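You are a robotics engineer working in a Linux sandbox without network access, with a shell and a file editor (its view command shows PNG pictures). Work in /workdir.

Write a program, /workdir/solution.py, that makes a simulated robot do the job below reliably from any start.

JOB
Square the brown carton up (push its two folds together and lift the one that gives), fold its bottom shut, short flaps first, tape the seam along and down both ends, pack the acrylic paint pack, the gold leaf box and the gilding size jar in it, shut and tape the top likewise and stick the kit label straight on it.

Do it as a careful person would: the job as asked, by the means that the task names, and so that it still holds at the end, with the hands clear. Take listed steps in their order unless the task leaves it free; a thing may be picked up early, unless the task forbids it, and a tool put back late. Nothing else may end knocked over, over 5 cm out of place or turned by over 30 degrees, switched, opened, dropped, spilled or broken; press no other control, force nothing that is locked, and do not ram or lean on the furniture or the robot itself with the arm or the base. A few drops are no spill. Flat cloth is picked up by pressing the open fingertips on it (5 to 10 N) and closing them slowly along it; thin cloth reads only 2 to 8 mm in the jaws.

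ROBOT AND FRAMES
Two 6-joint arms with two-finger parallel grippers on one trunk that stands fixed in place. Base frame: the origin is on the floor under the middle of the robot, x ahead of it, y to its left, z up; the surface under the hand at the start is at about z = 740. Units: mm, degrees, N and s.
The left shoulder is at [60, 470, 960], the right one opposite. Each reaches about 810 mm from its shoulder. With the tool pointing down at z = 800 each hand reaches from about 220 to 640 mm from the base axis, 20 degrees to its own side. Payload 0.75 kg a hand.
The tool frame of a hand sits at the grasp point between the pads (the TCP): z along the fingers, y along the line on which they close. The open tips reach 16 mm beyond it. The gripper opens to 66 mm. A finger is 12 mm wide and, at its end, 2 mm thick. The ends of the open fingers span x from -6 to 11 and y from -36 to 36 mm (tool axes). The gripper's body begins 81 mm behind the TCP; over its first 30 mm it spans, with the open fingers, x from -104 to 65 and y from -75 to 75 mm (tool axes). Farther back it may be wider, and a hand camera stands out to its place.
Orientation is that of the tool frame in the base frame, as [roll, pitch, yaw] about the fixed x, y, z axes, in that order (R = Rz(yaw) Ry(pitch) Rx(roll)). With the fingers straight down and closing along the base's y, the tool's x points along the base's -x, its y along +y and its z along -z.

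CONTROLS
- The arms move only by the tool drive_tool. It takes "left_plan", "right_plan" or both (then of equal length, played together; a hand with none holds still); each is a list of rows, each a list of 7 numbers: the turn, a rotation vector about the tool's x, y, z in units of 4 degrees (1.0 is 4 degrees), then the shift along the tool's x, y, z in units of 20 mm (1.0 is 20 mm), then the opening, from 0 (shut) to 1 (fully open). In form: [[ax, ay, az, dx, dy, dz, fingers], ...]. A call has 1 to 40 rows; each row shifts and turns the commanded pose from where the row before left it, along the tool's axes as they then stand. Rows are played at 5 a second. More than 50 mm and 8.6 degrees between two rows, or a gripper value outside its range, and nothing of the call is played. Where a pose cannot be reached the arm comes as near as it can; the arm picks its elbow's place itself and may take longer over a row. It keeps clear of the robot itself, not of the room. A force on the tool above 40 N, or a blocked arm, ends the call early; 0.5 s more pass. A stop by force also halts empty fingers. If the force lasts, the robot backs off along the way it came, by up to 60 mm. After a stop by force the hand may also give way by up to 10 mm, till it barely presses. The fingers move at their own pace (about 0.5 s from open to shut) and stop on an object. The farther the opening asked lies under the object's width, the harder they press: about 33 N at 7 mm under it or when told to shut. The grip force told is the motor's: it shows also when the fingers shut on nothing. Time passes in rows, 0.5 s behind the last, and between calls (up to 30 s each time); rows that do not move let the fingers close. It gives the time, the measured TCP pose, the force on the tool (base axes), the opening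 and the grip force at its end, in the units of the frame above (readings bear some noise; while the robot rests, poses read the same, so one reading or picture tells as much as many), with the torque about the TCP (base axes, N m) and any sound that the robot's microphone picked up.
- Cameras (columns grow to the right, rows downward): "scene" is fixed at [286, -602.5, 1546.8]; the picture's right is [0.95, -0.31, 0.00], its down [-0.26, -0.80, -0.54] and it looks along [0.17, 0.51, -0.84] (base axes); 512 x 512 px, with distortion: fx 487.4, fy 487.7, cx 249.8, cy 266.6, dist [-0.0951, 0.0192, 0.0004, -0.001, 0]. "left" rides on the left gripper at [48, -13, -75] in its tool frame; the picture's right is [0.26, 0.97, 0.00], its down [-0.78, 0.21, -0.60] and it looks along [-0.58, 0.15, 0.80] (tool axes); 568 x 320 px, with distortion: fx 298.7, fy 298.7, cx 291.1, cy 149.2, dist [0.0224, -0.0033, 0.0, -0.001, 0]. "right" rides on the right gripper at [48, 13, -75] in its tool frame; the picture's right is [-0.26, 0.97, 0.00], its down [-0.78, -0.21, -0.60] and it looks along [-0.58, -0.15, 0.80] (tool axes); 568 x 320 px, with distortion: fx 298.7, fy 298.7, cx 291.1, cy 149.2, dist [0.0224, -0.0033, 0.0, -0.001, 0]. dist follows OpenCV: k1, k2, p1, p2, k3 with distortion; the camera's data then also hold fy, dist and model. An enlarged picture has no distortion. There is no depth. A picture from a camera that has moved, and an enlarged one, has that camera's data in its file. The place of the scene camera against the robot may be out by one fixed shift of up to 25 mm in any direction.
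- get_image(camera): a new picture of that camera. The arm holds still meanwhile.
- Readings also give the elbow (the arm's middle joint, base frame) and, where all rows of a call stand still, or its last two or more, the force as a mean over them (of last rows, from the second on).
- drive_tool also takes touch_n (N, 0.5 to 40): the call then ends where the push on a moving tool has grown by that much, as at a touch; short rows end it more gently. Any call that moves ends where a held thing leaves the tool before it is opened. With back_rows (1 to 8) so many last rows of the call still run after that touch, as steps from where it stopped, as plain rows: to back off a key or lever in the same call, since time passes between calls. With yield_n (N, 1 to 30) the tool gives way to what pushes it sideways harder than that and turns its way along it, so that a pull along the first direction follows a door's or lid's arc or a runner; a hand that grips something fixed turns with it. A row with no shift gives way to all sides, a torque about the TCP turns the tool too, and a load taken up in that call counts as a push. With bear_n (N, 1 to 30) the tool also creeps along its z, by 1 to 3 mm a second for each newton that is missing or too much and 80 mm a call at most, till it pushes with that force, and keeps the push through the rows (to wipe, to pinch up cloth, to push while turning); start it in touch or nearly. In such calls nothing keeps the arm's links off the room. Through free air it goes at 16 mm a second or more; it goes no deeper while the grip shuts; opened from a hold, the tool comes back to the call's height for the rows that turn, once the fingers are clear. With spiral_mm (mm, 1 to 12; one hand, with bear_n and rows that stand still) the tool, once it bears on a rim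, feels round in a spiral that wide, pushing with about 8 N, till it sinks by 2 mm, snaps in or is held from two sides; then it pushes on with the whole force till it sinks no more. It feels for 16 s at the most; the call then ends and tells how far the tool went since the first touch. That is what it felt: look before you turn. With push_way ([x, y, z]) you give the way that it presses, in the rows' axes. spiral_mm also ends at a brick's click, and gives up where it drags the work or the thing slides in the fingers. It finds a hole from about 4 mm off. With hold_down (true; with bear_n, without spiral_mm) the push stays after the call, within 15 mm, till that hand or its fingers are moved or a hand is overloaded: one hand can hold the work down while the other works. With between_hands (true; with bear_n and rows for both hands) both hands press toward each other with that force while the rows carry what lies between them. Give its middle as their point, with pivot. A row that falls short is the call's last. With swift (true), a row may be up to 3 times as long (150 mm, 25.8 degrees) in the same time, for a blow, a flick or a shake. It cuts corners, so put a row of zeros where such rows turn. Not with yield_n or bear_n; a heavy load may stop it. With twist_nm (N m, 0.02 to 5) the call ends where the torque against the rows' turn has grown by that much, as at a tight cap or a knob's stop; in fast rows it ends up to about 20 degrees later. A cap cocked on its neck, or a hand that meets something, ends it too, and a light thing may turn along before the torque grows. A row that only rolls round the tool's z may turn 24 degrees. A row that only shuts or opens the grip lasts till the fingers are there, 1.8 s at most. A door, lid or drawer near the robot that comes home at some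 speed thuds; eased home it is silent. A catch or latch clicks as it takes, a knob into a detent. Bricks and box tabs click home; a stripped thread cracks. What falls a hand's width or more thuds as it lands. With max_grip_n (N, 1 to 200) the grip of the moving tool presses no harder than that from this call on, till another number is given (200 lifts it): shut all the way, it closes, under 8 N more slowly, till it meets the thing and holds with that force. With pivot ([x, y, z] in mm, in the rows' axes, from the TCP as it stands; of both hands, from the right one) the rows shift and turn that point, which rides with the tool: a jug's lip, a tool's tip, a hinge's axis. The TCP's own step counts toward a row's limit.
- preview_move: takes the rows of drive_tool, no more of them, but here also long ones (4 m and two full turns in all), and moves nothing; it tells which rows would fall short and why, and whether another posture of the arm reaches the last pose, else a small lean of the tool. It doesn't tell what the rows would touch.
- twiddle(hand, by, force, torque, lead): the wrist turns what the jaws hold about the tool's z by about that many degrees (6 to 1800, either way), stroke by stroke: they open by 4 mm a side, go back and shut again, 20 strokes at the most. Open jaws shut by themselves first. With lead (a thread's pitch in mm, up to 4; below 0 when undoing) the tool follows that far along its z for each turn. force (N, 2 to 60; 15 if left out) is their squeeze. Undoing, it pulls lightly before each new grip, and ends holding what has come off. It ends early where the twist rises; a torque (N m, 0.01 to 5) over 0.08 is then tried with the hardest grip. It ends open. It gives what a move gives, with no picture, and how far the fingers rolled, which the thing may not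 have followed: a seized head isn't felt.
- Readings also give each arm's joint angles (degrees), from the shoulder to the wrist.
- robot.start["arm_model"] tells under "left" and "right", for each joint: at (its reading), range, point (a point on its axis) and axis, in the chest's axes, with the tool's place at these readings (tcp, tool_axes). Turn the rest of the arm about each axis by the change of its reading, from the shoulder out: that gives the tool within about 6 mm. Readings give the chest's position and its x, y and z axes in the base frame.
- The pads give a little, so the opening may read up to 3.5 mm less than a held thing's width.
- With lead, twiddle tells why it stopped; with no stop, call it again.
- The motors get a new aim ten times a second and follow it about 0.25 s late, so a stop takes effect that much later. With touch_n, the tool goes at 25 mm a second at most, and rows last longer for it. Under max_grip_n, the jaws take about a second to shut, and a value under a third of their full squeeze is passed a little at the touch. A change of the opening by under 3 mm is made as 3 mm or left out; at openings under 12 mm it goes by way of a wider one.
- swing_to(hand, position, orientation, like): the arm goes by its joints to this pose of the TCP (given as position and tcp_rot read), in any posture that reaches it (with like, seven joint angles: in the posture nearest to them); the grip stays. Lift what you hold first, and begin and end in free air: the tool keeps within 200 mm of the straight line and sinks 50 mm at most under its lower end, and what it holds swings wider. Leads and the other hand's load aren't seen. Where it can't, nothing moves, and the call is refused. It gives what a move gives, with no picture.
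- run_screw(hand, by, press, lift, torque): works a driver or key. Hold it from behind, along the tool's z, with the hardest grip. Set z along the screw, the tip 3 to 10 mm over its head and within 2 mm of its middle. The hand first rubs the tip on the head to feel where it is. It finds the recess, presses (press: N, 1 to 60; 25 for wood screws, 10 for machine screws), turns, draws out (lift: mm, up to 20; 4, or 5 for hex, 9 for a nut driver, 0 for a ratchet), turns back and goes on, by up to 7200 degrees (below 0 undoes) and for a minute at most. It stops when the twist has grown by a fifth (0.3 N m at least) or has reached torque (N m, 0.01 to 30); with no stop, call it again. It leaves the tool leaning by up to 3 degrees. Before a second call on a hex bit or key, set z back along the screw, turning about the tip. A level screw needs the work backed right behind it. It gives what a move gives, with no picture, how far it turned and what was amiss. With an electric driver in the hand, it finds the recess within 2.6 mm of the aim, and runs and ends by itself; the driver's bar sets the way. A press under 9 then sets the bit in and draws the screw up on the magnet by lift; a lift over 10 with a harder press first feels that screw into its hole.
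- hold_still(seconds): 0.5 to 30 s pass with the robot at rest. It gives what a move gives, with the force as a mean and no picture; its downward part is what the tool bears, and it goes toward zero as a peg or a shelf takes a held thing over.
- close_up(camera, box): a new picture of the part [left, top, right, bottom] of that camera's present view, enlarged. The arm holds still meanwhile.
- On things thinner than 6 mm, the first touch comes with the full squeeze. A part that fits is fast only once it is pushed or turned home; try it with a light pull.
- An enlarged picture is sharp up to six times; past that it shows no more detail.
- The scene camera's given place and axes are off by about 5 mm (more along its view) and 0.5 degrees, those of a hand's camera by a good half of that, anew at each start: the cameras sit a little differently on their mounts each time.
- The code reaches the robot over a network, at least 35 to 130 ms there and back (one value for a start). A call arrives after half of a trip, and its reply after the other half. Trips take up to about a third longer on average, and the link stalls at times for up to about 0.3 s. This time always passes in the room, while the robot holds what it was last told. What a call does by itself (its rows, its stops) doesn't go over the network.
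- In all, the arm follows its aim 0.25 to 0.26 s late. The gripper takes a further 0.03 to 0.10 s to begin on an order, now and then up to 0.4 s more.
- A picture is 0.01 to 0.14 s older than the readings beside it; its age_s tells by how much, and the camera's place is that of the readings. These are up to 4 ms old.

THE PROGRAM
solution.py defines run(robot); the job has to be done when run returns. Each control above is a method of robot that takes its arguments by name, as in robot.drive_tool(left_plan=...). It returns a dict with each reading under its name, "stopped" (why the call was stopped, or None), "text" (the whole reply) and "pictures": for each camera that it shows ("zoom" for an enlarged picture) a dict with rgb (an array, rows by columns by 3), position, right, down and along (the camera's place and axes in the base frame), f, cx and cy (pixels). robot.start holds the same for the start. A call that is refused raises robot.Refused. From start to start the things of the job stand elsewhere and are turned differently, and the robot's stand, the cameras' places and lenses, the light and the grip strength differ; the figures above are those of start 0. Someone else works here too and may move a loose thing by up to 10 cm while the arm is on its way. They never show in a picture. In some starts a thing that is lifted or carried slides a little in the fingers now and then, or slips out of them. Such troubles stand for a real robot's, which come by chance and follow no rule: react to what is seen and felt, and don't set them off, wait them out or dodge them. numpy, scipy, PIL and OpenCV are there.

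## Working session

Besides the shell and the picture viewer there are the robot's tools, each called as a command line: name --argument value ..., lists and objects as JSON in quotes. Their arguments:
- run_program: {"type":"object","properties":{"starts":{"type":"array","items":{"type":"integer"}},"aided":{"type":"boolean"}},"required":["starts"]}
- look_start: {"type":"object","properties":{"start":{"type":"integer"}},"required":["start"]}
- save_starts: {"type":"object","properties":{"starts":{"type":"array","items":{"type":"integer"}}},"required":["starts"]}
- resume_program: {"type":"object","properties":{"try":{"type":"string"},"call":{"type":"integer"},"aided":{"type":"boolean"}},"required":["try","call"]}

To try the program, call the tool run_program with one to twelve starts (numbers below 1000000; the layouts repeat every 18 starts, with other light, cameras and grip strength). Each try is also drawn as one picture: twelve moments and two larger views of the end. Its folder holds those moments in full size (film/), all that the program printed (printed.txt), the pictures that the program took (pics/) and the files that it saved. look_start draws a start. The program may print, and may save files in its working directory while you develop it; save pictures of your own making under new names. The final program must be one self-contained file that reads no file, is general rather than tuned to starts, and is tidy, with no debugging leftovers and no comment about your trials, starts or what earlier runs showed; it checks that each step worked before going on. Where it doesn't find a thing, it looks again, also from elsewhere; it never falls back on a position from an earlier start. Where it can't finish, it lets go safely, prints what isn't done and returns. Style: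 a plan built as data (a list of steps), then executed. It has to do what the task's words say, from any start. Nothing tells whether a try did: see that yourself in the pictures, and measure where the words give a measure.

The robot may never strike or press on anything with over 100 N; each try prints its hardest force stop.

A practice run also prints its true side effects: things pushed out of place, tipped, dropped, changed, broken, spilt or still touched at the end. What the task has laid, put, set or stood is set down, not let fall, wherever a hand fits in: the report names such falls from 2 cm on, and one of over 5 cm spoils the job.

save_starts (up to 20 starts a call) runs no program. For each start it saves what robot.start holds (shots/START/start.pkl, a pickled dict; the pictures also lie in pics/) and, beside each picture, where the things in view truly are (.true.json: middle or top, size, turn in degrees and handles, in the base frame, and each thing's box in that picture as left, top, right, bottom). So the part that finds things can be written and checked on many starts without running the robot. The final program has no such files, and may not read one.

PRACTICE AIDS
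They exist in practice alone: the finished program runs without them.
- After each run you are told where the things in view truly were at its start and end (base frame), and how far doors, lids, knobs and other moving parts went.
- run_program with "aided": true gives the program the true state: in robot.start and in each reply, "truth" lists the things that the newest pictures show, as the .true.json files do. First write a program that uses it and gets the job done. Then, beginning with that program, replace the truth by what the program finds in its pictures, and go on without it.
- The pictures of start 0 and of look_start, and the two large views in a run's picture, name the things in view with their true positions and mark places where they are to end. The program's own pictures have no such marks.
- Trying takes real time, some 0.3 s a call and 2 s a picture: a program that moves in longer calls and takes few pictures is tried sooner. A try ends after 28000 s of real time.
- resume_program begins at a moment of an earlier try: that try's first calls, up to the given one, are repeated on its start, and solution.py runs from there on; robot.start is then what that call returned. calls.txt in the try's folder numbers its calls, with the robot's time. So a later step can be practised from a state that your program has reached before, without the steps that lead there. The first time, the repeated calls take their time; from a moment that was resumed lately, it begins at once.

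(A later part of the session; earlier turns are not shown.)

```bash
cd /workdir; cat src/s3_world.py
```

```text
# ---------------------------------------------------------------------------- the things

TABLE = 740.0
LENGTH, WIDTH, CARD, FLAP = 210.0, 150.0, 3.5, 76.0
LONG_HINGE, SHORT_HINGE = 50.5, 47.0            # from the carton's middle
LONG_FLAP, SHORT_FLAP = 204.0, 142.0
FAR, LEFT, NEAR, RIGHT = range(4)               # the walls of a carton that stands
FLAT = 2.0                                      # angle between the walls of the flat carton

ROBOT_BOXES = [box_between((-260, -640, 700), (195, 640, 835))] + [
    box_between((-20, y - 80, 835), (140, y + 80, 990)) for y in (-470, 470)]
# Till the table has been looked over: anything low in front, anything tall at the back.
UNSEEN = [box_between((200, -800, 0), (900, 600, 860)), box_between((620, -800, 0), (900, 600, 1100))]

# The label sticks out of the feeder toward its -x.
LABEL_LENGTH, LABEL_WIDTH, LABEL_EDGE, FEEDER_HEIGHT = 114.0, 76.0, -83.0, 75.0
LABEL = Box(shift(), vec(LABEL_LENGTH / 2, LABEL_WIDTH / 2, .2), "white")
FEEDER = [LABEL.moved(shift(LABEL_EDGE + LABEL_LENGTH / 2, 0, FEEDER_HEIGHT)),
          box_between((-59, -60, 0), (59, 60, FEEDER_HEIGHT - .5))]

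LEAFLET = [box_between((0, -175, 0), (2, 175, 380), "white").moved(rot_y(20)),
           box_between((10, -175, 0), (200, 175, 5))]

# The tape gun's frame: x from the handle to the roller, z along the roll's axle.
GUN_HEIGHT, GUN_WEIGHT = 29.0, 4.0
ROLL, ROLLER, BLADE = vec(33, 7.5, 0), vec(141, -50, 1), vec(129.5, -23.5, 1)
ROLLER_RADIUS = 12.5
GUN = [drum(ROLL, 38, 52, "red"), drum(ROLL, 55, 48, "orange"),
       box_between((-153, -29, -20), (-33, -7, 20), "red"), box_between((80, -63, -29), (154, -15, 29))]
GUN_BALLS = np.array(
    [(*(ROLL + 28 * vec(cos(a), sin(a), 0)), 31) for a in range(0, 360, 45)]
    + [(x, -18, 0, 20) for x in range(-138, -20, 28)]
    + [(x, y, z, 14) for x, y in ((141, -50), (122, -32), (100, -35)) for z in (-15, 15)], float)


@dataclass
class Thing:
    """A rigid thing. It has no pose till it is found, nor while it is held or packed."""
    name: str
    shape: list
    grain: float = 9.0          # steps in which to search for it
    turns: float = 180.0        # how far from its usual heading it can look different
    height: float = 0.0         # of its frame over the table
    pose: np.ndarray = None

    @property
    def spread(self):
        return vec(15, 15, 10 if self.turns else 0)

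    def boxes(self):
        return [] if self.pose is None else [box.moved(self.pose) for box in self.shape]

    def at(self, pose):
        return replace(self, pose=pose)

    def varied(self, values):
        return self.at(shift(*values[:2]) @ self.pose @ rot_z(values[2]))


@dataclass
class Item(Thing):
    """A thing to pack; its frame is at the middle of its foot, x along its length."""
    spot: tuple = ()            # where it goes in the carton, but for the signs
    slot: np.ndarray = None     # its pose in the carton, once it is packed

    @classmethod
    def sized(cls, name, size, colour, spot, is_round=False):
        box = Box(shift(z=size[2] / 2), vec(*size) / 2, colour, is_round)
        return cls(name, [box], turns=0 if is_round else 90, spot=spot)

    @property
    def size(self):
        return 2 * self.shape[0].half

    def box(self, pose=None):
        return self.shape[0].moved(self.pose if pose is None else pose)


@dataclass
class Carton:
    """The pose is at the carton's middle, x along the long walls and z along the folds.

    flaps[0] are the flaps at the +z end and flaps[1] the others, each angle counted inward from
    its wall's plane. Of a carton that stands, z points up and x to the left; of one that lies,
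    y points up.
    """
    pose: np.ndarray
    shear: float = 90.0
    flaps: np.ndarray = field(default_factory=lambda: np.zeros((2, 4)))
    name, grain, turns = "carton", 14.0, 45.0

    @classmethod
    def lying(cls, base, shear):
        """On a long wall whose middle is at `base` on the table, +z toward the base's -x."""
        across = vec(cos(shear), sin(shear), 0) * WIDTH / 2
        return cls(base @ shift(z=CARD) @ rot_z(-90) @ rot_x(90) @ shift(*across), shear)

    @property
    def base(self):
        return self.pose @ invert(Carton.lying(np.eye(4), self.shear).pose)

    @property
    def stands(self):
        return abs(self.pose[2, 2]) > .7

    @property
    def spread(self):
        """How far a look may correct the place, the heading, the shear and each flap."""
        if self.shear < 20:
            return np.r_[15, 15, 8, np.zeros(9)]
        loose = (self.flaps < 60) * (vec(12, 1.5) if self.stands else vec(4, 4))[:, None]
        return np.r_[15, 15, 8, 4, loose.ravel()]

    def at(self, pose):
        return replace(self, pose=pose)

    def varied(self, values):
        shear = self.shear + values[3]
        if self.stands:
            pose = shift(*values[:2]) @ self.pose @ rot_z(values[2])
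        else:
            pose = Carton.lying(shift(*values[:2]) @ self.base @ rot_z(values[2]), shear).pose
        return Carton(pose, shear, self.flaps + values[4:].reshape(2, 4))

    def moved_to(self, x, y, toward):
        """The carton on the table at that place, its left end pointing toward that azimuth."""
        height = WIDTH / 2 + CARD
        if self.stands:
            height = LONG_HINGE + (CARD / 2 if self.upright().flaps[1].min() > 45 else FLAP)
        turned = rot_z(wrap(toward - heading(self.pose), 180))[:3, :3] @ self.pose[:3, :3]
        pose = shift(x, y, TABLE + height)
        pose[:3, :3] = turned
        return self.at(pose)

    def tipped(self):
        return self.at(self.pose @ rot_x(math.copysign(90, self.pose[1, 0])))

    def with_flaps(self, walls, angle):
        flaps = self.flaps.copy()
        flaps[0, list(walls)] = angle
        return replace(self, flaps=flaps)

    def upright(self):
        """The same carton; if it stands, described with z upward and x to the left."""
        carton = self
        if not carton.stands:
            return carton
        if carton.pose[2, 2] < 0:
            carton = Carton(carton.pose @ rot_x(180), 180 - carton.shear,
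                            carton.flaps[::-1, [NEAR, LEFT, FAR, RIGHT]])
        if abs(wrap(heading(carton.pose) - 105)) > 90:
            carton = Carton(carton.pose @ rot_z(180), carton.shear, np.roll(carton.flaps, 2, 1))
        return carton

    def boxes(self):
        """For each wall: the wall, its flap at +z and its flap at -z."""
        along, across = X * LENGTH / 2, vec(cos(self.shear), sin(self.shear), 0) * WIDTH / 2
        sides = ((-across, 0), (along, self.shear), (across, 180), (-along, self.shear + 180))
        panels = []
        for wall, (middle, direction) in enumerate(sides):
            width, hinge, flap = ((WIDTH, SHORT_HINGE, SHORT_FLAP) if wall % 2
                                  else (LENGTH, LONG_HINGE, LONG_FLAP))
            plane = self.pose @ shift(*middle) @ rot_z(direction) @ shift(y=-CARD / 2)
            panels.append(Box(plane, vec(width / 2, CARD / 2, hinge), "card"))
            for end, angle in zip((1, -1), self.flaps[:, wall]):
                pose = plane @ shift(z=end * hinge) @ rot_x(-end * angle) @ shift(z=end * FLAP / 2)
                panels.append(Box(pose, vec(flap, CARD, FLAP) / 2, "card"))
        return panels


class Room:
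    """What the arms must keep off. Outside of routes, fingers and loads may reach the table."""

    def __init__(self, boxes):
        self.boxes = ROBOT_BOXES + boxes

    def gaps(self, balls, strict=False):
        low = balls[..., FIRST_FOREARM_BALL:None if strict else FIRST_FINGER_BALL, :]
        return np.minimum(gaps(balls[..., FIRST_FOREARM_BALL:, :], self.boxes),
                          (low[..., 2] - low[..., 3]).min(-1) - TABLE)


class Scene:
    """Where the things are believed to be."""

    def __init__(self):
        self.carton = None
        self.items = [Item.sized("acrylic paint pack", (110, 52, 28), "green", (38, 0)),
                      Item.sized("gold leaf box", (85, 50, 32), "black", (38, 22)),
                      Item.sized("gilding size jar", (48, 48, 41), "pale", (38, 46), is_round=True)]
        self.gun = Thing("tape gun", GUN, turns=80, height=GUN_HEIGHT)
        self.feeder = Thing("label feeder", FEEDER, turns=60)
        self.leaflet = Thing("leaflet", LEAFLET, grain=20, turns=20)
        self.unseen = UNSEEN
        self.near_edge = self.left_edge = None      # of the table

    def things(self):
        return [thing for thing in (self.carton, self.gun, self.feeder, self.leaflet, *self.items)
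                if thing is not None and thing.pose is not None]

    def loose_items(self):
        return [item for item in self.items if item.pose is not None]

    def boxes(self, *but):
        left_out = [thing.name for thing in but]
        return [box for thing in self.things() if thing.name not in left_out for box in thing.boxes()]

    def room(self, *but):
        return Room(self.unseen + self.boxes(*but))
```

```bash
cd /workdir; cat src/s4_1pic.py; cat src/s4_2eyes.py
```

```text
# ---------------------------------------------------------------------------- pictures

# Ranges of warmth (red over blue), greenness and lightness: logarithms, less the table's.
COLOURS = {"table": ((-1, .2), (-.11, .11), (-1.1, .35)),
           "card": ((.72, 4), (-.15, .7), (-1.7, 2)),
           "green": ((-1, .8), (.11, 2), (-3, 2)),
           "black": ((-1, 1.3), (-.2, .15), (-5, -.7)),
           "pale": ((-1, .72), (-.12, .12), (-.6, 3)),
           "white": ((-1, .56), (-.12, .12), (-.1, 3)),
           "red": ((.4, 4), (-2, -.2), (-3, 2)),
           "orange": ((1.2, 4), (-.2, 2), (-3, 2))}
COLOUR_BLUR = vec(.12, .06, .2)
TONES = np.array([(1, 0, -1), (-.5, 1, -.5), (0, 1, 0)], np.float32)


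def tones_of(rgb):
    return np.log(cv2.GaussianBlur(rgb.astype(np.float32), (0, 0), .8) + 6) @ TONES.T


class Camera:
    def __init__(self, name, arm, shot):
        self.name, self.arm = name, arm
        self.error = np.zeros(6)        # shift and turn from where it is said to be
        self.mount = np.eye(4) if arm is None else invert(arm.hand(arm.read)) @ said_pose(shot)
        tones = tones_of(shot["rgb"]).reshape(-1, 3)
        lit = tones[tones[:, 2] > np.percentile(tones[:, 2], 30)]
        self.table_tone = np.median(lit[lit[:, 0] < np.percentile(lit[:, 0], 3) + .15], 0)


def said_pose(shot):
    pose = shift(*shot["position"])
    axes = np.transpose([shot["right"], shot["down"], shot["along"]])
    pose[:3, :3] = Rotation.from_matrix(axes).as_matrix()
    return pose


class Picture:
    """A picture without distortion, in which the robot's own body counts as hidden."""

    def __init__(self, camera, shot, body):
        self.camera, self.said = camera, said_pose(shot)
        self.read = camera.arm.read.copy() if camera.arm else None
        self.lens = np.array([(shot["f"], 0, shot["cx"]),
                              (0, shot.get("fy", shot["f"]), shot["cy"]), (0, 0, 1)])
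        straighten = partial(cv2.undistort, cameraMatrix=self.lens,
                             distCoeffs=vec(*shot.get("dist", [0] * 5)))
        self.tones = tones_of(straighten(shot["rgb"])) - camera.table_tone
        self.masks = {}
        shown = np.ones(self.tones.shape[:2], np.uint8)
        for x, y, z, radius in place_balls(invert(self.pose), body):
            if z > radius + 15:
                size = shot["f"] * (radius + 4 + z / 60) * math.hypot(x, y, z) / z ** 2
                cv2.circle(shown, self.pixels(vec(x, y, z)).round().astype(int), int(size), 0, -1)
        coloured = sum(map(self.mask, ("table", "card", "green", "red", "white"))) > .5
        shown |= coloured & (self.tones[..., 2] > -.8)
        shown = cv2.morphologyEx(shown, cv2.MORPH_CLOSE, np.ones((5, 5), np.uint8))
        shown &= straighten(np.full_like(shown, 255)) // 255
        self.shown = cv2.erode(shown, np.ones((5, 5), np.uint8), borderValue=0).astype(np.float32)

    @property
    def pose(self):
        arm = self.camera.arm
        said = arm.hand(self.read + arm.offsets) @ self.camera.mount if arm else self.said
        return said @ nudge(self.camera.error)

    def pixels(self, points):
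        """Where points, given in the camera's frame, show."""
        return (points / np.maximum(points[..., 2:], 1)) @ self.lens[:2].T

    def mask(self, colour):
        """For each pixel, from 0 to 1, how surely it has that colour."""
        if colour not in self.masks:
            low, high = np.transpose(COLOURS[colour])
            within = np.minimum(self.tones - low, high - self.tones) / COLOUR_BLUR
            sure = np.clip(.5 + within.min(-1), 0, 1).astype(np.float32)
            self.masks[colour] = sure if colour == "table" else sure * (1 - self.mask("table"))
        return self.masks[colour]

    def sample(self, layer, points):
        """Values of a layer at rows of points, given in the camera's frame."""
        return cv2.remap(layer, self.pixels(points).astype(np.float32), None, cv2.INTER_LINEAR)

    def shares(self, colour, points):
        """How surely each of the points has the colour; NaN where it is hidden."""
        rows = place(invert(self.pose), points.reshape(-1, 3)).reshape(len(points), -1, 3)
        sure = np.where(self.sample(self.shown, rows) > .9, self.sample(self.mask(colour), rows), np.nan)
        return sure.reshape(points.shape[:-1])

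    def find_edges(self, colour, points, normals, reach):
        """Along each normal: how far away the colour ends, if it ends there, and if that shows."""
        def line(offsets):
            return points[:, None] + offsets[..., None] * normals[:, None]

        steps, window = np.linspace(-reach, reach, 41), np.linspace(-4, 4, 17)
        pixel = points[:, 2:] / self.lens[0, 0]
        shown = self.sample(self.shown, line(steps))
        sure = self.sample(self.mask(colour), line(steps))
        offsets = steps[np.cumsum((sure - .5) * shown, 1).argmax(1)]
        for _ in range(2):
            near = line(offsets[:, None] + pixel * window)
            tones = self.sample(self.tones, near) * (1, 1.5, .3)
            outer = tones[:, -3:].mean(1)
            step = tones[:, :3].mean(1) - outer
            mix = np.einsum("nij,nj->ni", tones - outer[:, None], step / (step ** 2).sum(1)[:, None].clip(1e-3))
            offsets = offsets + (mix.clip(0, 1).mean(1) - .5) * 8.5 * pixel[:, 0]
        sure = self.sample(self.mask(colour), near)
        found = (sure[:, :4].mean(1) - sure[:, -4:].mean(1) > .4) & (self.sample(self.shown, near).min(1) > .9)
        return offsets, found, shown[:, 20] > .9


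# ---------------------------------------------------------------------------- outlines

def stretched(box):
    """The matrix that stretches the unit box to this one."""
    return box.pose * np.r_[box.half, 1]


@cache
def unit_prism(is_round):
    """Face normals, and first and last points of the edges, of the unit box or cylinder."""
    sides = 24 if is_round else 4
    angles = np.arange(sides) * 360 / sides
    ring = np.c_[cos(angles), sin(angles), np.zeros(sides)]
    corners = place(rot_z(180 / sides), ring) / cos(180 / sides)
    following = np.roll(corners, 1, 0)
    return (np.vstack([ring, Z, -Z]), np.vstack([corners + Z, corners - Z, corners - Z]),
            np.vstack([following + Z, following - Z, corners + Z]))


def first_hits(boxes, eye, points):
    """For the rays from the eye through the points: the box met first (or -1), and how far on."""
    depths = []
    for box in boxes:
        faces, inward = unit_prism(box.is_round)[0], invert(stretched(box))
        start = place(inward, eye)
        rates = (place(inward, points) - start) @ faces.T + 1e-12
        crossings = (1 - faces @ start) / rates
        enter = np.where(rates < 0, crossings, -np.inf).max(1)
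        leave = np.where(rates > 0, crossings, np.inf).min(1)
        depths.append(np.where((enter < leave) & (enter > 0), enter, np.inf))
    return np.where(np.isfinite(np.min(depths, 0)), np.argmin(depths, 0), -1), np.min(depths, 0)


class Outline(NamedTuple):
    """Spots at which a colour ends, each fixed on one of the boxes."""
    owners: np.ndarray
    spots: np.ndarray
    normals: np.ndarray
    colours: np.ndarray

    def on(self, boxes):
        frames = np.array([stretched(box) for box in boxes])[self.owners]
        return np.einsum("nij,nj->ni", frames[:, :3, :3], self.spots) + origin(frames)

    def only(self, keep):
        return Outline(*(column[keep] for column in self))


def outline_of(boxes, eye, width, screens=(), spacing=8):
    """The outline as seen from the eye, where the colour and its surround are `width` wide."""
    columns = []
    for index, box in enumerate(boxes):
        _, firsts, lasts = unit_prism(box.is_round)
        runs = (lasts - firsts) * box.half
        counts = np.round(np.linalg.norm(runs, axis=1) / spacing + .4 * box.is_round).astype(int)
        edges = np.repeat(np.arange(len(runs)), counts)
        shares = (np.arange(len(edges)) - (np.cumsum(counts) - counts)[edges] + .5) / counts[edges]
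        spots = firsts[edges] + shares[:, None] * (lasts - firsts)[edges]
        points = place(stretched(box), spots)
        normals = unit(np.cross(runs[edges] @ box.pose[:3, :3].T, points - eye))
        normals *= np.sign(((points - origin(box.pose)) * normals).sum(1))[:, None]
        columns.append((np.full(len(edges), index), spots, normals, np.full(len(edges), box.colour)))
    outline = Outline(*map(np.concatenate, zip(*columns)))
    outline = outline.only(outline.colours != "")
    solids = list(boxes) + [screen._replace(colour="") for screen in screens]
    colours = np.array([box.colour for box in solids] + [""])
    for offset in (.3, -.5, width / 2, width, -width / 2):
        hits, depths = first_hits(solids, eye, outline.on(boxes) + offset * outline.normals)
        same = colours[hits] == outline.colours
        outline = outline.only(same if offset < 0 else ~same & (depths > .97))
    return outline


class Fit(NamedTuple):
    values: np.ndarray
    matched: int        # spots of the outline that were found where they should be
    shown: int          # spots that were in view

    @property
    def share(self):
        return self.matched / max(self.shown, 12)


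def fit(pictures, sketch, spread, reaches, screens=()):
    """Values for which the boxes of `sketch(values)` match their outlines in the pictures.

    `spread` says how far each value may be expected to lie from zero.
    """
    free, values = np.flatnonzero(spread), np.zeros(len(spread))
    for reach in reaches:
        trials = []
        for change in [*np.eye(len(spread))[free] * .1, 0]:
            trials.append((sketch(values + change), [invert(picture.pose) for picture in pictures]))
        boxes = trials[-1][0]
        slopes, offsets, shown = [np.zeros((0, len(free)))], [[]], 0
        for i, picture in enumerate(pictures):
            outline = outline_of(boxes, origin(picture.pose), max(reach, 4), screens)
            for colour in set(outline.colours):
                own = outline.only(outline.colours == colour)
                points = np.array([place(views[i], own.on(varied)) for varied, views in trials])
                normals = own.normals @ picture.pose[:3, :3]
                offset, found, visible = picture.find_edges(colour, points[-1], normals, reach)
                slopes.append(((points[:-1] - points[-1]) * normals).sum(-1).T[found] * 10)
                offsets.append(offset[found])
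                shown += visible.sum()
        slopes, offsets = np.vstack(slopes), np.concatenate(offsets)
        step, misses = np.zeros(len(free)), offsets
        for scale in np.geomspace(reach, max(reach / 4, 1), 8):
            weights = 1 / (1 + (misses / scale) ** 2) ** 2 / max(reach, 3) ** 2
            step = np.linalg.solve((slopes.T * weights) @ slopes + np.diag(spread[free] ** -2.0),
                                   (slopes.T * weights) @ offsets - values[free] / spread[free] ** 2)
            misses = offsets - slopes @ step
        values[free] += step
    return Fit(values, int((np.abs(misses) < 2.5).sum()), int(shown))


def search(pictures, boxes, low, high, turns, grain, count=3):
    """The likeliest motions along the table that bring the boxes onto their outlines.

    The first box's middle is tried between `low` and `high`, turned by up to `turns` either way.
    """
    pivot = origin(boxes[0].pose)
    spots = np.stack(np.meshgrid(*(np.arange(a, b + 1, grain) for a, b in zip(low, high)), pivot[2:]), -1)
    spots = spots.reshape(-1, 3)
    patch = (spots[:, None] + grain * np.array([NOWHERE, X, -X, Y, -Y]))
    spots = spots[np.any([(p.shares(boxes[0].colour, patch) > .5).sum(1) > 1 for p in pictures], 0)]
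    if not len(spots):
        return []
    radius = max(np.linalg.norm(box.dots(1e3)[:, :2] - pivot[:2], axis=1).max() for box in boxes)
    angles = np.linspace(-turns, turns, 1 + 2 * math.ceil(math.radians(turns) * radius / grain))
    cells, scores = np.unique(spots // 150, axis=0, return_inverse=True)[1], np.zeros((len(angles), len(spots)))
    for (i, angle), cell in itertools.product(enumerate(angles), set(cells)):
        group = spots[cells == cell]
        turned = [box.moved(shift(*group.mean(0)) @ rot_z(angle) @ shift(*-pivot)) for box in boxes]
        contrasts = [np.zeros((len(group), 0))]
        for picture in pictures:
            outline = outline_of(turned, origin(picture.pose), 2 * grain, spacing=2 * grain)
            for colour in set(outline.colours):
                own = outline.only(outline.colours == colour)
                points = own.on(turned) + (group - group.mean(0))[:, None]
                contrasts.append(picture.shares(colour, points - grain * own.normals)
                                 - picture.shares(colour, points + grain * own.normals))
        contrasts = np.hstack(contrasts)
        scores[i, cells == cell] = np.nansum(contrasts, 1) / (np.isfinite(contrasts).sum(1) + 6)
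    motions = []
    while len(motions) < count and scores.max() > .15:
        i, j = np.unravel_index(scores.argmax(), scores.shape)
        motions.append(shift(*spots[j]) @ rot_z(angles[i]) @ shift(*-pivot))
        scores[np.ix_(np.abs(angles - angles[i]) < 25, np.linalg.norm(spots - spots[j], axis=1) < 3 * grain)] = 0
    return motions


# ---------------------------------------------------------------------------- looking

TABLE_LOW, TABLE_HIGH = vec(220, -720), vec(760, 480)       # where things may lie
SURE = .5                                                   # share of an outline that must match
LOOKS = np.array([aim(toward, dip, roll) for toward in range(0, 360, 30)
                  for dip in (42, 56, 70, 84) for roll in range(0, 360, 45)])
RESTS = [vec(outward, lean, elbow, 0, 75, 0) for outward in (10, -25, -60, -85)
         for lean, elbow in ((-35, 125), (-15, 95), (-50, 150))]
JOINT_ERROR, HAND_CAMERA_ERROR, SCENE_CAMERA_ERROR = (
    vec(1, 1, 1, 2.5, 2.5, 2.5), vec(2, 2, 2, .3, .3, .3), vec(14, 14, 14, .5, .5, .5))


def middle_of(boxes):
    corners = np.vstack([box.dots(1e3) for box in boxes])
    return (corners.min(0) + corners.max(0)) / 2


class Sighting(NamedTuple):
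    thing: object
    fit: Fit


class Eyes:
    """Finds the things with the cameras, moving the arms to see or to let see."""

    def __init__(self, rig, scene):
        self.rig, self.scene = rig, scene
        shots = rig.robot.start["pictures"]
        self.fixed = Camera("scene", None, shots["scene"])
        self.hands = {arm: Camera(arm.name, arm, shots[arm.name]) for arm in rig.arms}
        self.wide = Picture(self.fixed, shots["scene"], self.body())

    def body(self):
        return np.vstack([arm.body() for arm in self.rig.arms])

    def snap(self, camera):
        shot = self.rig.call("get_image", camera=camera.name)["pictures"][camera.name]
        return Picture(camera, shot, self.body())

    def zoom(self, point, radius):
        """The fixed camera's picture of what lies round the point."""
        local = place(invert(self.wide.pose), point)
        limit = len(self.wide.shown)
        half = np.clip(self.wide.lens[0, 0] * radius / local[2], limit / 10, limit / 2)
        spot = self.wide.pixels(local).clip(half, limit - half)
        reply = self.rig.call("close_up", camera="scene", box=np.r_[spot - half, spot + half].round().tolist())
        return Picture(self.fixed, reply["pictures"]["zoom"], self.body())

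    def viewpoints(self, arm, point, distances):
        """Joint angles, clear of everything, with which the hand's camera looks at the point."""
        poses = np.vstack([shift(*point) @ LOOKS @ back(distance) for distance in distances])
        joints = arm.solve(poses @ invert(self.hands[arm].mount))[0]
        joints = joints[((joints > JOINT_LOW + 10) & (joints < JOINT_HIGH - 10)).all(1)
                        & (joints[:, 2] > 30) & (np.abs(joints[:, 3]) < 100) & (joints[:, 4] > 20)]
        return self.clear(arm, joints)

    def clear(self, arm, joints):
        balls = arm.balls(joints, 1.0)
        return joints[(self.scene.room().gaps(balls, strict=True) > 35)
                      & (ball_gaps(balls, self.rig.other(arm).body()) > 50)]

    def take_place(self, arm, choices, point, radius):
        """Go to the nearest of the joint angles that leave the fixed camera its view."""
        eye = origin(self.wide.pose)
        rays = point + radius * np.vstack([NOWHERE, np.eye(3), -np.eye(3)[:2]]) - eye
        balls = arm.balls(choices, 1.0)
        aside = np.linalg.norm(np.cross(balls[..., None, :3] - eye, unit(rays)), axis=-1)
        blocked = (aside < balls[..., 3:] + 10).any(1).mean(1)
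        costs = sweep(choices - arm.joints) + 1200 * blocked
        for joints in choices[np.argsort(costs)[:4]]:
            try:
                return self.rig.travel(arm, joints, self.scene.room(), 1.0)
            except NoWay:
                continue
        raise Trouble(f"the {arm.name} arm cannot get to a place to look from")

    def rest(self, arm, point, radius=150):
        self.take_place(arm, self.clear(arm, np.array(RESTS)), point, radius)

    def face(self, arm, point, radius):
        """A picture of what lies round the point from that hand; none if it cannot get there."""
        choices = self.viewpoints(arm, point, np.maximum(vec(2.2, 2.7) * radius, 250))
        if not len(choices):
            self.rest(arm, point, radius)
            return []
        self.take_place(arm, choices, point, radius)
        return [self.snap(self.hands[arm])]

    def views(self, point, radius, arms):
        pictures = [picture for arm in arms for picture in self.face(arm, point, radius)]
        return pictures + [self.zoom(point, radius + 100)]

    def refine(self, thing, pictures, reaches=(16, 9, 5, 3)):
        result = fit(pictures, lambda values: thing.varied(values).boxes(), thing.spread, reaches,
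                     ROBOT_BOXES + self.scene.boxes(thing))
        return Sighting(thing.varied(result.values), result)

    def locate(self, thing, pictures, low=TABLE_LOW, high=TABLE_HIGH):
        """The best match for the thing between two corners on the table, or None."""
        motions = search(pictures, thing.boxes(), low, high, thing.turns, thing.grain)
        sightings = [self.refine(thing.at(motion @ thing.pose), pictures) for motion in motions]
        return max(sightings, key=lambda sighting: sighting.fit.share, default=None)

    def calibration_views(self, arm, carton):
        """Pictures of the flat carton and of its corners, from postures that differ much."""
        corners = place(carton.base, [(x, y, 5) for x in (-110, 110) for y in (90, -240)])
        targets = [(origin(carton.pose), (330, 400, 470))] * 8 + [(c, (200, 250)) for c in corners] * 2
        chosen = [arm.joints]
        for point, distances in targets:
            choices = self.viewpoints(arm, point, distances)
            apart = np.linalg.norm((choices[:, None] - chosen) * vec(2, 2, 1.5, 1, 1, .6), axis=-1)
            chosen.extend(choices[np.argsort(-apart.min(1))[:1]])
        chosen, pictures = chosen[1:], []
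        while chosen:
            joints = chosen.pop(np.argmin(sweep(np.array(chosen) - arm.joints)))
            try:
                self.rig.travel(arm, joints, self.scene.room(), 1.0)
            except NoWay:
                continue
            pictures.append(self.snap(self.hands[arm]))
        return pictures

    def calibrate(self, carton, pictures):
        """Find the errors of joints and cameras with which all pictures show one flat carton."""
        def sketch(values):
            rows = values[12:].reshape(5, 6).copy()
            self.fixed.error = rows[0]
            for i, (arm, camera) in enumerate(self.hands.items()):
                arm.offsets, camera.error = rows[1 + i], rows[3 + i]
            return carton.varied(values[:12]).boxes()

        spread = np.r_[2 * carton.spread, SCENE_CAMERA_ERROR, JOINT_ERROR, JOINT_ERROR,
                       HAND_CAMERA_ERROR, HAND_CAMERA_ERROR]
        result = fit(pictures, sketch, spread, (55, 40, 25, 14, 8, 5, 3, 3), ROBOT_BOXES)
        sketch(result.values)
        return Sighting(carton.varied(result.values[:12]), result)
```

```bash
cd /workdir; sed -n 1,430p src/s5_steps.py
```

```text
# ---------------------------------------------------------------------------- shared moves

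class Job:
    def __init__(self, robot):
        self.rig = Rig(robot)
        self.scene = Scene()
        self.eyes = Eyes(self.rig, self.scene)
        self.left, self.right = self.rig.arms

    def begin(self, *tracks):
        """Bring the arms to the starts of their tracks."""
        for track in tracks:
            self.rig.travel(track.arm, track.rows[0, :6], self.scene.room(), track.rows[0, 6])

    def play(self, name, *tracks, **options):
        self.rig.play(*(track[name] for track in tracks), **options)

    def approach(self, *tracks, within=1.0):
        self.begin(*tracks)
        self.play("near", *tracks)
        self.rig.settle(*(track.arm for track in tracks), within=within)


class Move(NamedTuple):
    """Tracks for the hands, and the shapes that the carton goes through meanwhile."""
    tracks: tuple
    cartons: tuple = ()
    limit: float = AMPLE

    @property
    def spare(self):
        return min([self.limit] + [track.spare for track in self.tracks])

    def carton_balls(self):
        return np.array([as_balls(np.vstack([panel.dots(25) for panel in carton.panels()]))
                         for carton in self.cartons])

    def heeding(self, boxes):
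        """The move, rated also by how near the carton comes to the boxes."""
        if self.spare <= 0:
            return self
        gap = gaps(self.carton_balls(), boxes)
        return self._replace(limit=min(self.limit, gap.min() + max(0, AMPLE - gap[0]) - 1))

    def touches(self, item):
        balls = [track.balls() for track in self.tracks] + [self.carton_balls()] * bool(self.cartons)
        return min(gaps(each, [item.box()]).min() for each in balls) < 15


def best_track(arm, variants, room, **how):
    return best_of(Track(arm, legs, room, **how) for legs in variants)


def feasible(option, what):
    if option is None or option.spare <= 0:
        raise Trouble(f"no room or reach to {what}")
    return option


def work_room(scene):
    """The obstacles for work on the carton: loose items are moved out of its way instead."""
    return scene.room(carton=False, items=False)


def make_way(job, *moves):
    """Set aside the loose items that lie in the way of these moves."""
    for _ in range(2 * len(job.scene.items)):
        blocking = [item for item in job.scene.loose_items() if any(m.touches(item) for m in moves)]
        if not blocking:
            return
        set_aside(job, blocking, moves)
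    raise Trouble("things remain in the way")


# ---------------------------------------------------------------------------- moving the carton

class Hold(NamedTuple):
    """A hand on the carton: its pose, opening and push in the carton's frame."""
    pose: np.ndarray
    grip: float
    push: np.ndarray
    friction: float = 0.0       # that the hand has to overcome on the way


def carrying(hold, way):
    """A hand that takes the carton along by pressing on it."""
    def key(pose, gap=0, lift=0, pressed=0, pull=NOWHERE, **how):
        push = pose[:3, :3] @ hold.push
        return Key(shift(*(lift * Z - gap * unit(push))) @ pose @ hold.pose, hold.grip,
                   pressed * push + pull, **how)

    first, last = way[0], way[-1]
    steps = np.diff(origin(np.array(way) @ hold.pose), axis=0)
    pulls = hold.friction * steps / (np.linalg.norm(steps, axis=1, keepdims=True) + .1)
    return {"near": [key(first, 30, 40), key(first, 15)],
            "take": [key(first, rows=3), key(first, pressed=1, rows=3)],
            "move": [key(pose, pressed=1, pull=pull, pace=12) for pose, pull in zip(way[1:], pulls)]
            + [key(last, pressed=1)],
            "leave": [key(last, rows=3), key(last, 15), key(last, 30, 40)]}


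def carry_move(job, carton, way, left_ways, right_ways):
    """The best of each hand's ways to take the carton through the poses of `way`."""
    room = work_room(job.scene)
    move = Move((), tuple(replace(carton, pose=pose) for pose in way)).heeding(room.boxes)
    for arm, variants in ((job.left, left_ways), (job.right, right_ways)):
        if move.spare > 0:
            move = move._replace(tracks=move.tracks + (best_track(arm, variants, room),))
    return move


def carry(job, move):
    job.approach(*move.tracks, within=1.5)
    job.play("take", *move.tracks, max_grip_n=FLAP_GRIP)
    job.play("move", *move.tracks)
    job.rig.settle(*job.rig.arms, within=2.5)
    job.play("leave", *move.tracks)
    job.scene.carton = move.cartons[-1].upright()


def level_ways(first, last):
    """Ways along the table from one pose to the other, turning all along, late or early."""
    shares = np.linspace(0, 1, 9)
    for turned in (shares, (shares - .4) / .6, shares / .6):
        way = blend(first, last, turned.clip(0, 1))
        way[:, :3, 3] = origin(blend(first, last, shares))
        yield way


def drag_move(job, carton, goal):
    """Both hands press on the flat carton and take it along."""
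    def ways(side, spots, way):
        for (dip, toward), (x, y) in itertools.product(((58, 70), (50, 50), (50, 90)), spots):
            hand = invert(carton.pose) @ carton.base @ shift(x, y, 14) @ aim(-side * toward, dip)
            yield carrying(Hold(hand, 0, -8 * Y, 4), way)

    return best_of(carry_move(job, carton, way, ways(1, ((-20, 50), (-90, 50), (-90, -30)), way),
                              ways(-1, ((-20, -190), (-90, -190)), way))
                   for way in level_ways(carton.pose, goal.pose))


def tow_move(job, carton, goal):
    """Each hand sets a long flap of the open carton upright and draws it along the table."""
    def legs(side, style, way):
        wall = NEAR if side > 0 else FAR
        first, last = carton.flaps[0, wall], goal.flaps[0, wall]

        def key(pose, angle, grip=0, out=0, **how):
            return Key(flap_grip(pose, side, angle, *style) @ back(out), grip, **how)

        start, end = way[0], way[-1]
        bends = np.r_[np.linspace(first, last + (last - first) * .8, 8), last]
        return {"near": [key(start, first, .6, 55), key(start, first, .6, 35)],
                "take": [key(start, first, .6, pace=10), key(start, first), key(start, first, rows=5)],
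                "move": [key(start, angle, rows=3) for angle in bends]
                + [key(pose, last, pace=12) for pose in way[1:]],
                "leave": [key(end, last, .5, rows=3), key(end, last, .5, 55)]}

    return best_of(carry_move(job, goal, way, *([legs(side, style, way) for style in FLAP_STYLES]
                                                for side in (1, -1)))
                   for way in level_ways(carton.pose, goal.pose))


def lift_move(job, carton, goal):
    """Both hands squeeze the short walls, lift the carton and set it down as the goal has it."""
    start, end = carton.pose, goal.pose
    swivel = wrap(heading(end) - heading(start))
    tip = turn_of(invert(rot_z(swivel) @ start) @ end)[0]
    shares = np.linspace(0, 1, 9)
    poses = rot_z(shares * swivel) @ start @ rot_x(shares * tip)
    poses[:, :3, 3] = origin(blend(start, end, np.minimum(2 * shares, 1)))
    poses[:, 2, 3] = TABLE + 180 if abs(tip) > 45 else start[2, 3] + 20
    ups = [pose[2, :3].round() for pose in (start, end)]
    spot = np.clip(ups[0] + ups[1], -1, 1) * (0, 24, 28)
    left = math.copysign(1, start[1, 0])
    way = [start, *poses, end]

    def ways(side):
        level = shift(*(spot + side * (LENGTH / 2 + 6) * X)) @ aim(90 + 90 * side, 0)
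        return [carrying(Hold(level @ rot_z(roll), .72, -side * 8 * X), way) for roll in (0, 180)]

    return carry_move(job, carton, way, ways(left), ways(-left))


def relocate(job, mover, goals, work, what):
    """Bring the carton to the first of the goals that leaves room for `work`."""
    def option(goal):
        planned = work(job, goal.upright())
        if planned.spare <= 0:
            return planned, planned
        move = mover(job, job.scene.carton, goal)
        return move._replace(limit=min(move.limit, planned.spare)), planned

    move, planned = best_of(map(option, goals), lambda pair: pair[0].spare)
    make_way(job, feasible(move, what), planned)
    carry(job, move)
    job.eyes.find_carton()


def turning_places(scene):
    nearest = max(355, scene.near_edge + 85)
    return [(x, y, 90) for x in (nearest, nearest + 25) for y in (-100, -60, -140, -20, -180)]


def sealing_places(scene):
    nearest = max(365, scene.near_edge + 95)
    return [(x, y, toward) for toward in (124, 120, 128, 116) for x in (nearest, nearest + 20)
            for y in (-130, -160, -100, -190)]


def packing_places(scene):
    nearest = max(345, scene.near_edge + 70)
    return [(x, y, 90) for x in (nearest, nearest + 20) for y in (10, -20, 40, -50)]


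def tip_move(job, carton, places):
    return best_of(lift_move(job, carton, carton.tipped().moved_to(*p)) for p in places)


def tip_carton(job, places, work):
    """Give the carton a quarter turn, its top going away from the robot."""
    tipped = job.scene.carton.tipped()
    relocate(job, lift_move, [tipped.moved_to(*p) for p in places(job.scene)], work,
             "turn the carton")


def standing_move(job, carton):
    return tip_move(job, carton, packing_places(job.scene)[:3])


# ---------------------------------------------------------------------------- squaring up

OVERBEND = 132.0
SQUEEZES = (3, 10, 18, 25)
RISE = ((4, 25), (6, 25), (11, 18), (20, 10), (30, 6), (45, 4), (60, 3), (75, 3), (88, 3))


def backing_legs(base, roll):
    def key(push=0, dip=54, out=0, up=0, **how):
        return Key(base @ shift(0, LENGTH / 2 + 1 + out, 2 + up) @ aim(-80, dip, roll), 0,
                   -push * base[:3, 1], **how)

    return {"near": [key(out=20, up=60), key(out=16, up=13)],
            "down": [key(out=3, rows=4)],
            "squeeze": [key(force, rows=2) for force in SQUEEZES],
            "lift": [key(force, 54 - max(0, angle - 40) * .17, rows=3) for angle, force in RISE],
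            "leave": [key(dip=46), key(dip=46, out=60, up=60), key(dip=54, out=130, up=170)]}


def lifting_legs(base, dip, roll):
    def key(angle, push=0, press=0, out=0, up=0, **how):
        radius = WIDTH + out
        spot = shift(0, -LENGTH / 2 - 3 - radius * cos(angle), 4.5 + radius * sin(angle) + up)
        return Key(base @ spot @ aim(80, np.interp(angle, (11, 45), (dip, 54)), roll), 0,
                   push * base[:3, 1] - press * Z, **how)

    return {"near": [key(2, out=10, up=55), key(2, out=8, up=6)],
            "down": [key(2, out=1, rows=4)],
            "squeeze": [key(2, force, out=-2, rows=2) for force in SQUEEZES],
            "lift": [key(angle, force, rows=3) for angle, force in RISE],
            "hold": [key(88, 3, 10, rows=3)],
            "bend": [key(angle, 0, press, rows=3)
                     for angle, press in ((100, 10), (110, 8), (120, 6), (OVERBEND, 4))],
            "leave": [key(angle, out=1 + (OVERBEND - angle) / 10) for angle in range(130, 75, -4)]
            + [key(60, out=25, up=65)]}


def square_move(job, base):
    """The left hand backs the left fold; the right one pushes the other fold in, up and over."""
    room = work_room(job.scene)
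    cartons = tuple(Carton.lying(base, angle) for angle in (FLAT, 45, 90, 110, OVERBEND))
    clear = Move((), cartons).heeding(room.boxes)
    if clear.spare <= 0:
        return clear
    return clear._replace(tracks=(
        best_track(job.left, (backing_legs(base, roll) for roll in (80, -100)), room),
        best_track(job.right, (lifting_legs(base, dip, roll)
                               for dip in DIPS for roll in (-80, 100)), room)))


DIPS = (54, 66)


def lay_carton_ready(job):
    def work(job, carton):
        planned = square_move(job, carton.base)
        if planned.spare <= 0:
            return planned
        stood = tip_move(job, Carton.lying(carton.base, 90), sealing_places(job.scene)[:2])
        return planned._replace(limit=min(planned.limit, stood.spare))

    nearest = max(335, job.scene.near_edge + 75)
    places = sorted(itertools.product(nearest + vec(0, 20, 40, 60), range(-260, -19, 20),
                                      range(-24, 25, 12)),
                    key=lambda p: math.hypot(p[0] - 385, p[1] + 125, 4 * p[2]))
    relocate(job, drag_move, [Carton.lying(shift(x, y, TABLE) @ rot_z(a), FLAT) for x, y, a in places],
             work, "square the carton")


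def square_carton(job):
    base = job.scene.carton.base
    move = feasible(square_move(job, base), "square the carton")
    make_way(job, move)
    left, right = move.tracks
    job.approach(left, right)
    job.play("down", left, right)
    job.rig.settle(*job.rig.arms, within=.7)
    job.play("squeeze", left, right)
    job.play("lift", left, right)
    job.play("hold", right)
    job.play("leave", left)
    job.play("bend", right)
    job.rig.wait(8)
    job.play("leave", right)
    job.scene.carton = Carton.lying(base, 90)
    job.eyes.find_carton()


# ---------------------------------------------------------------------------- flaps

SHORT_REST = 76.0
FLAP_GRIP = 200


def short_flap_move(job, carton):
    """Each hand pushes its short flap in and well past flat, so that it stays nearly flat."""
    way = ((15, 60, 0), (30, 60, 1), (45, 60, 2), (60, 58, 2), (75, 55, 3),
           (90, 52, 3), (105, 48, 4), (120, 44, 4), (130, 42, 5))

    def legs(end, dip):
        first = min(carton.flaps[0, LEFT if end > 0 else RIGHT], 0)

        def key(angle, radius, force=0, out=0, up=0, rows=1):
            flap = carton.pose @ shift(end * LENGTH / 2, 15, SHORT_HINGE) @ rot_y(-end * angle)
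            done = np.clip((angle - 30) / 80, 0, 1)
            pose = carton.pose @ rot_x(-5 * done) @ aim(90 + 90 * end, dip + (64 - dip) * done, 90 * end)
            pose[:3, 3] = place(flap, (end * (5.5 + out), 0, radius)) + up * Z
            return Key(pose, 0, -end * force * flap[:3, 0], rows=rows)

        return {"near": [key(first, 60, out=25 - first, up=40), key(first, 60, out=22)],
                "fold": [key(*point, rows=3) for point in ((first, 60), (first / 2, 60), *way)],
                "leave": [key(angle, radius, out=3, rows=2) for angle, radius, _ in way[:3:-1]]
                + [key(45, 60, out=70)]}

    room = work_room(job.scene)
    return Move(tuple(best_track(arm, (legs(arm.side, dip) for dip in (40, 50, 58)), room)
                      for arm in job.rig.arms))


def fold_short_flaps(job):
    move = feasible(short_flap_move(job, job.scene.carton), "fold the short flaps")
    job.approach(*move.tracks)
    job.play("fold", *move.tracks)
    job.rig.wait(20)
    job.play("leave", *move.tracks)
    job.scene.carton = job.scene.carton.with_flaps((LEFT, RIGHT), SHORT_REST)
    job.eyes.find_carton()


def top_of(carton):
    return carton.pose @ shift(z=LONG_HINGE)


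FLAP_STYLES = list(itertools.product((28, 45), (180, 0)))


def flap_grip(pose, side, angle, pitch, roll):
    """The hand on a long flap's side edge: on the near flap from the left (side 1) or on the far
    one from the right (side -1)."""
    return (pose @ shift(0, side * WIDTH / 2, LONG_HINGE) @ rot_x(side * angle)
            @ shift(side * 84, side * CARD / 2, 52) @ aim(90 + 90 * side, pitch, roll))


def long_flap_legs(carton, side, last, *style):
    first = carton.flaps[0, NEAR if side > 0 else FAR]

    def key(angle, grip, out=0, **how):
        return Key(flap_grip(carton.pose, side, angle, *style) @ back(out), grip, **how)

    return {"near": [key(first, .5, 55), key(first, .5, 35)],
            "in": [key(first, .5, pace=10)],
            "shut": [key(first, 0), key(first, 0, rows=5)],
            "fold": [key(angle, 0) for angle in np.linspace(first, last, 18)[1:]],
            "leave": [key(last, .22, rows=3), key(last, .22, 55)]}


def closing_move(job, carton):
    """Tracks to hold the short flaps, fold the near and the far flap and cover both."""
    top, room = top_of(carton), work_room(job.scene)

    def holding(up, press=0, dip=90, **how):
        return Key(top @ shift(0, -25, up) @ aim(-90, dip), 1, -press * Z, **how)

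    def covering(across, up, press=0, grip=1, rows=4):
        return Key(top @ shift(62, across, up) @ aim(168, 48), grip, -press * Z, rows=rows)

    above = holding(100, dip=72)
    hold = {"near": [above, holding(35)], "press": [holding(-9, 2, pace=8)],
            "leave": [holding(35, pace=15), above]}
    cover = {"near": [covering(10, 100), covering(10, 75, rows=1)],
             "catch": [covering(10, 52), covering(7, 38, 1), covering(2, 27, 2)],
             "press": [covering(-2, 12, 5), covering(-2, 6, 12), covering(-2, 9, 24, .8, 5)]}
    return Move((
        Track(job.right, hold, room),
        best_track(job.left, (long_flap_legs(carton, 1, 76, *s) for s in FLAP_STYLES), room),
        best_track(job.right, (long_flap_legs(carton, -1, 66, *s) for s in FLAP_STYLES), room),
        Track(job.left, cover, room)))


def fold_long_flaps(job):
    """The left hand stays on the flaps, which would spring open without it."""
    scene = job.scene
    hold, near, far, cover = feasible(closing_move(job, scene.carton), "fold the long flaps").tracks
    job.approach(hold, near)
    job.play("press", hold)
    job.play("in", near)
    job.play("shut", near, max_grip_n=FLAP_GRIP)
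    job.play("fold", near)
    scene.carton = scene.carton.with_flaps([NEAR], 76).with_flaps((LEFT, RIGHT), 88)
    job.play("leave", hold)
    job.approach(far)
    job.play("in", far)
    job.play("shut", far, max_grip_n=FLAP_GRIP)
    job.play("fold", far)
    job.play("leave", near)
    scene.carton = scene.carton.with_flaps([NEAR], 45).with_flaps([FAR], 66)
    job.approach(cover)
    job.play("catch", cover)
    job.play("leave", far)
    job.play("press", cover)
```

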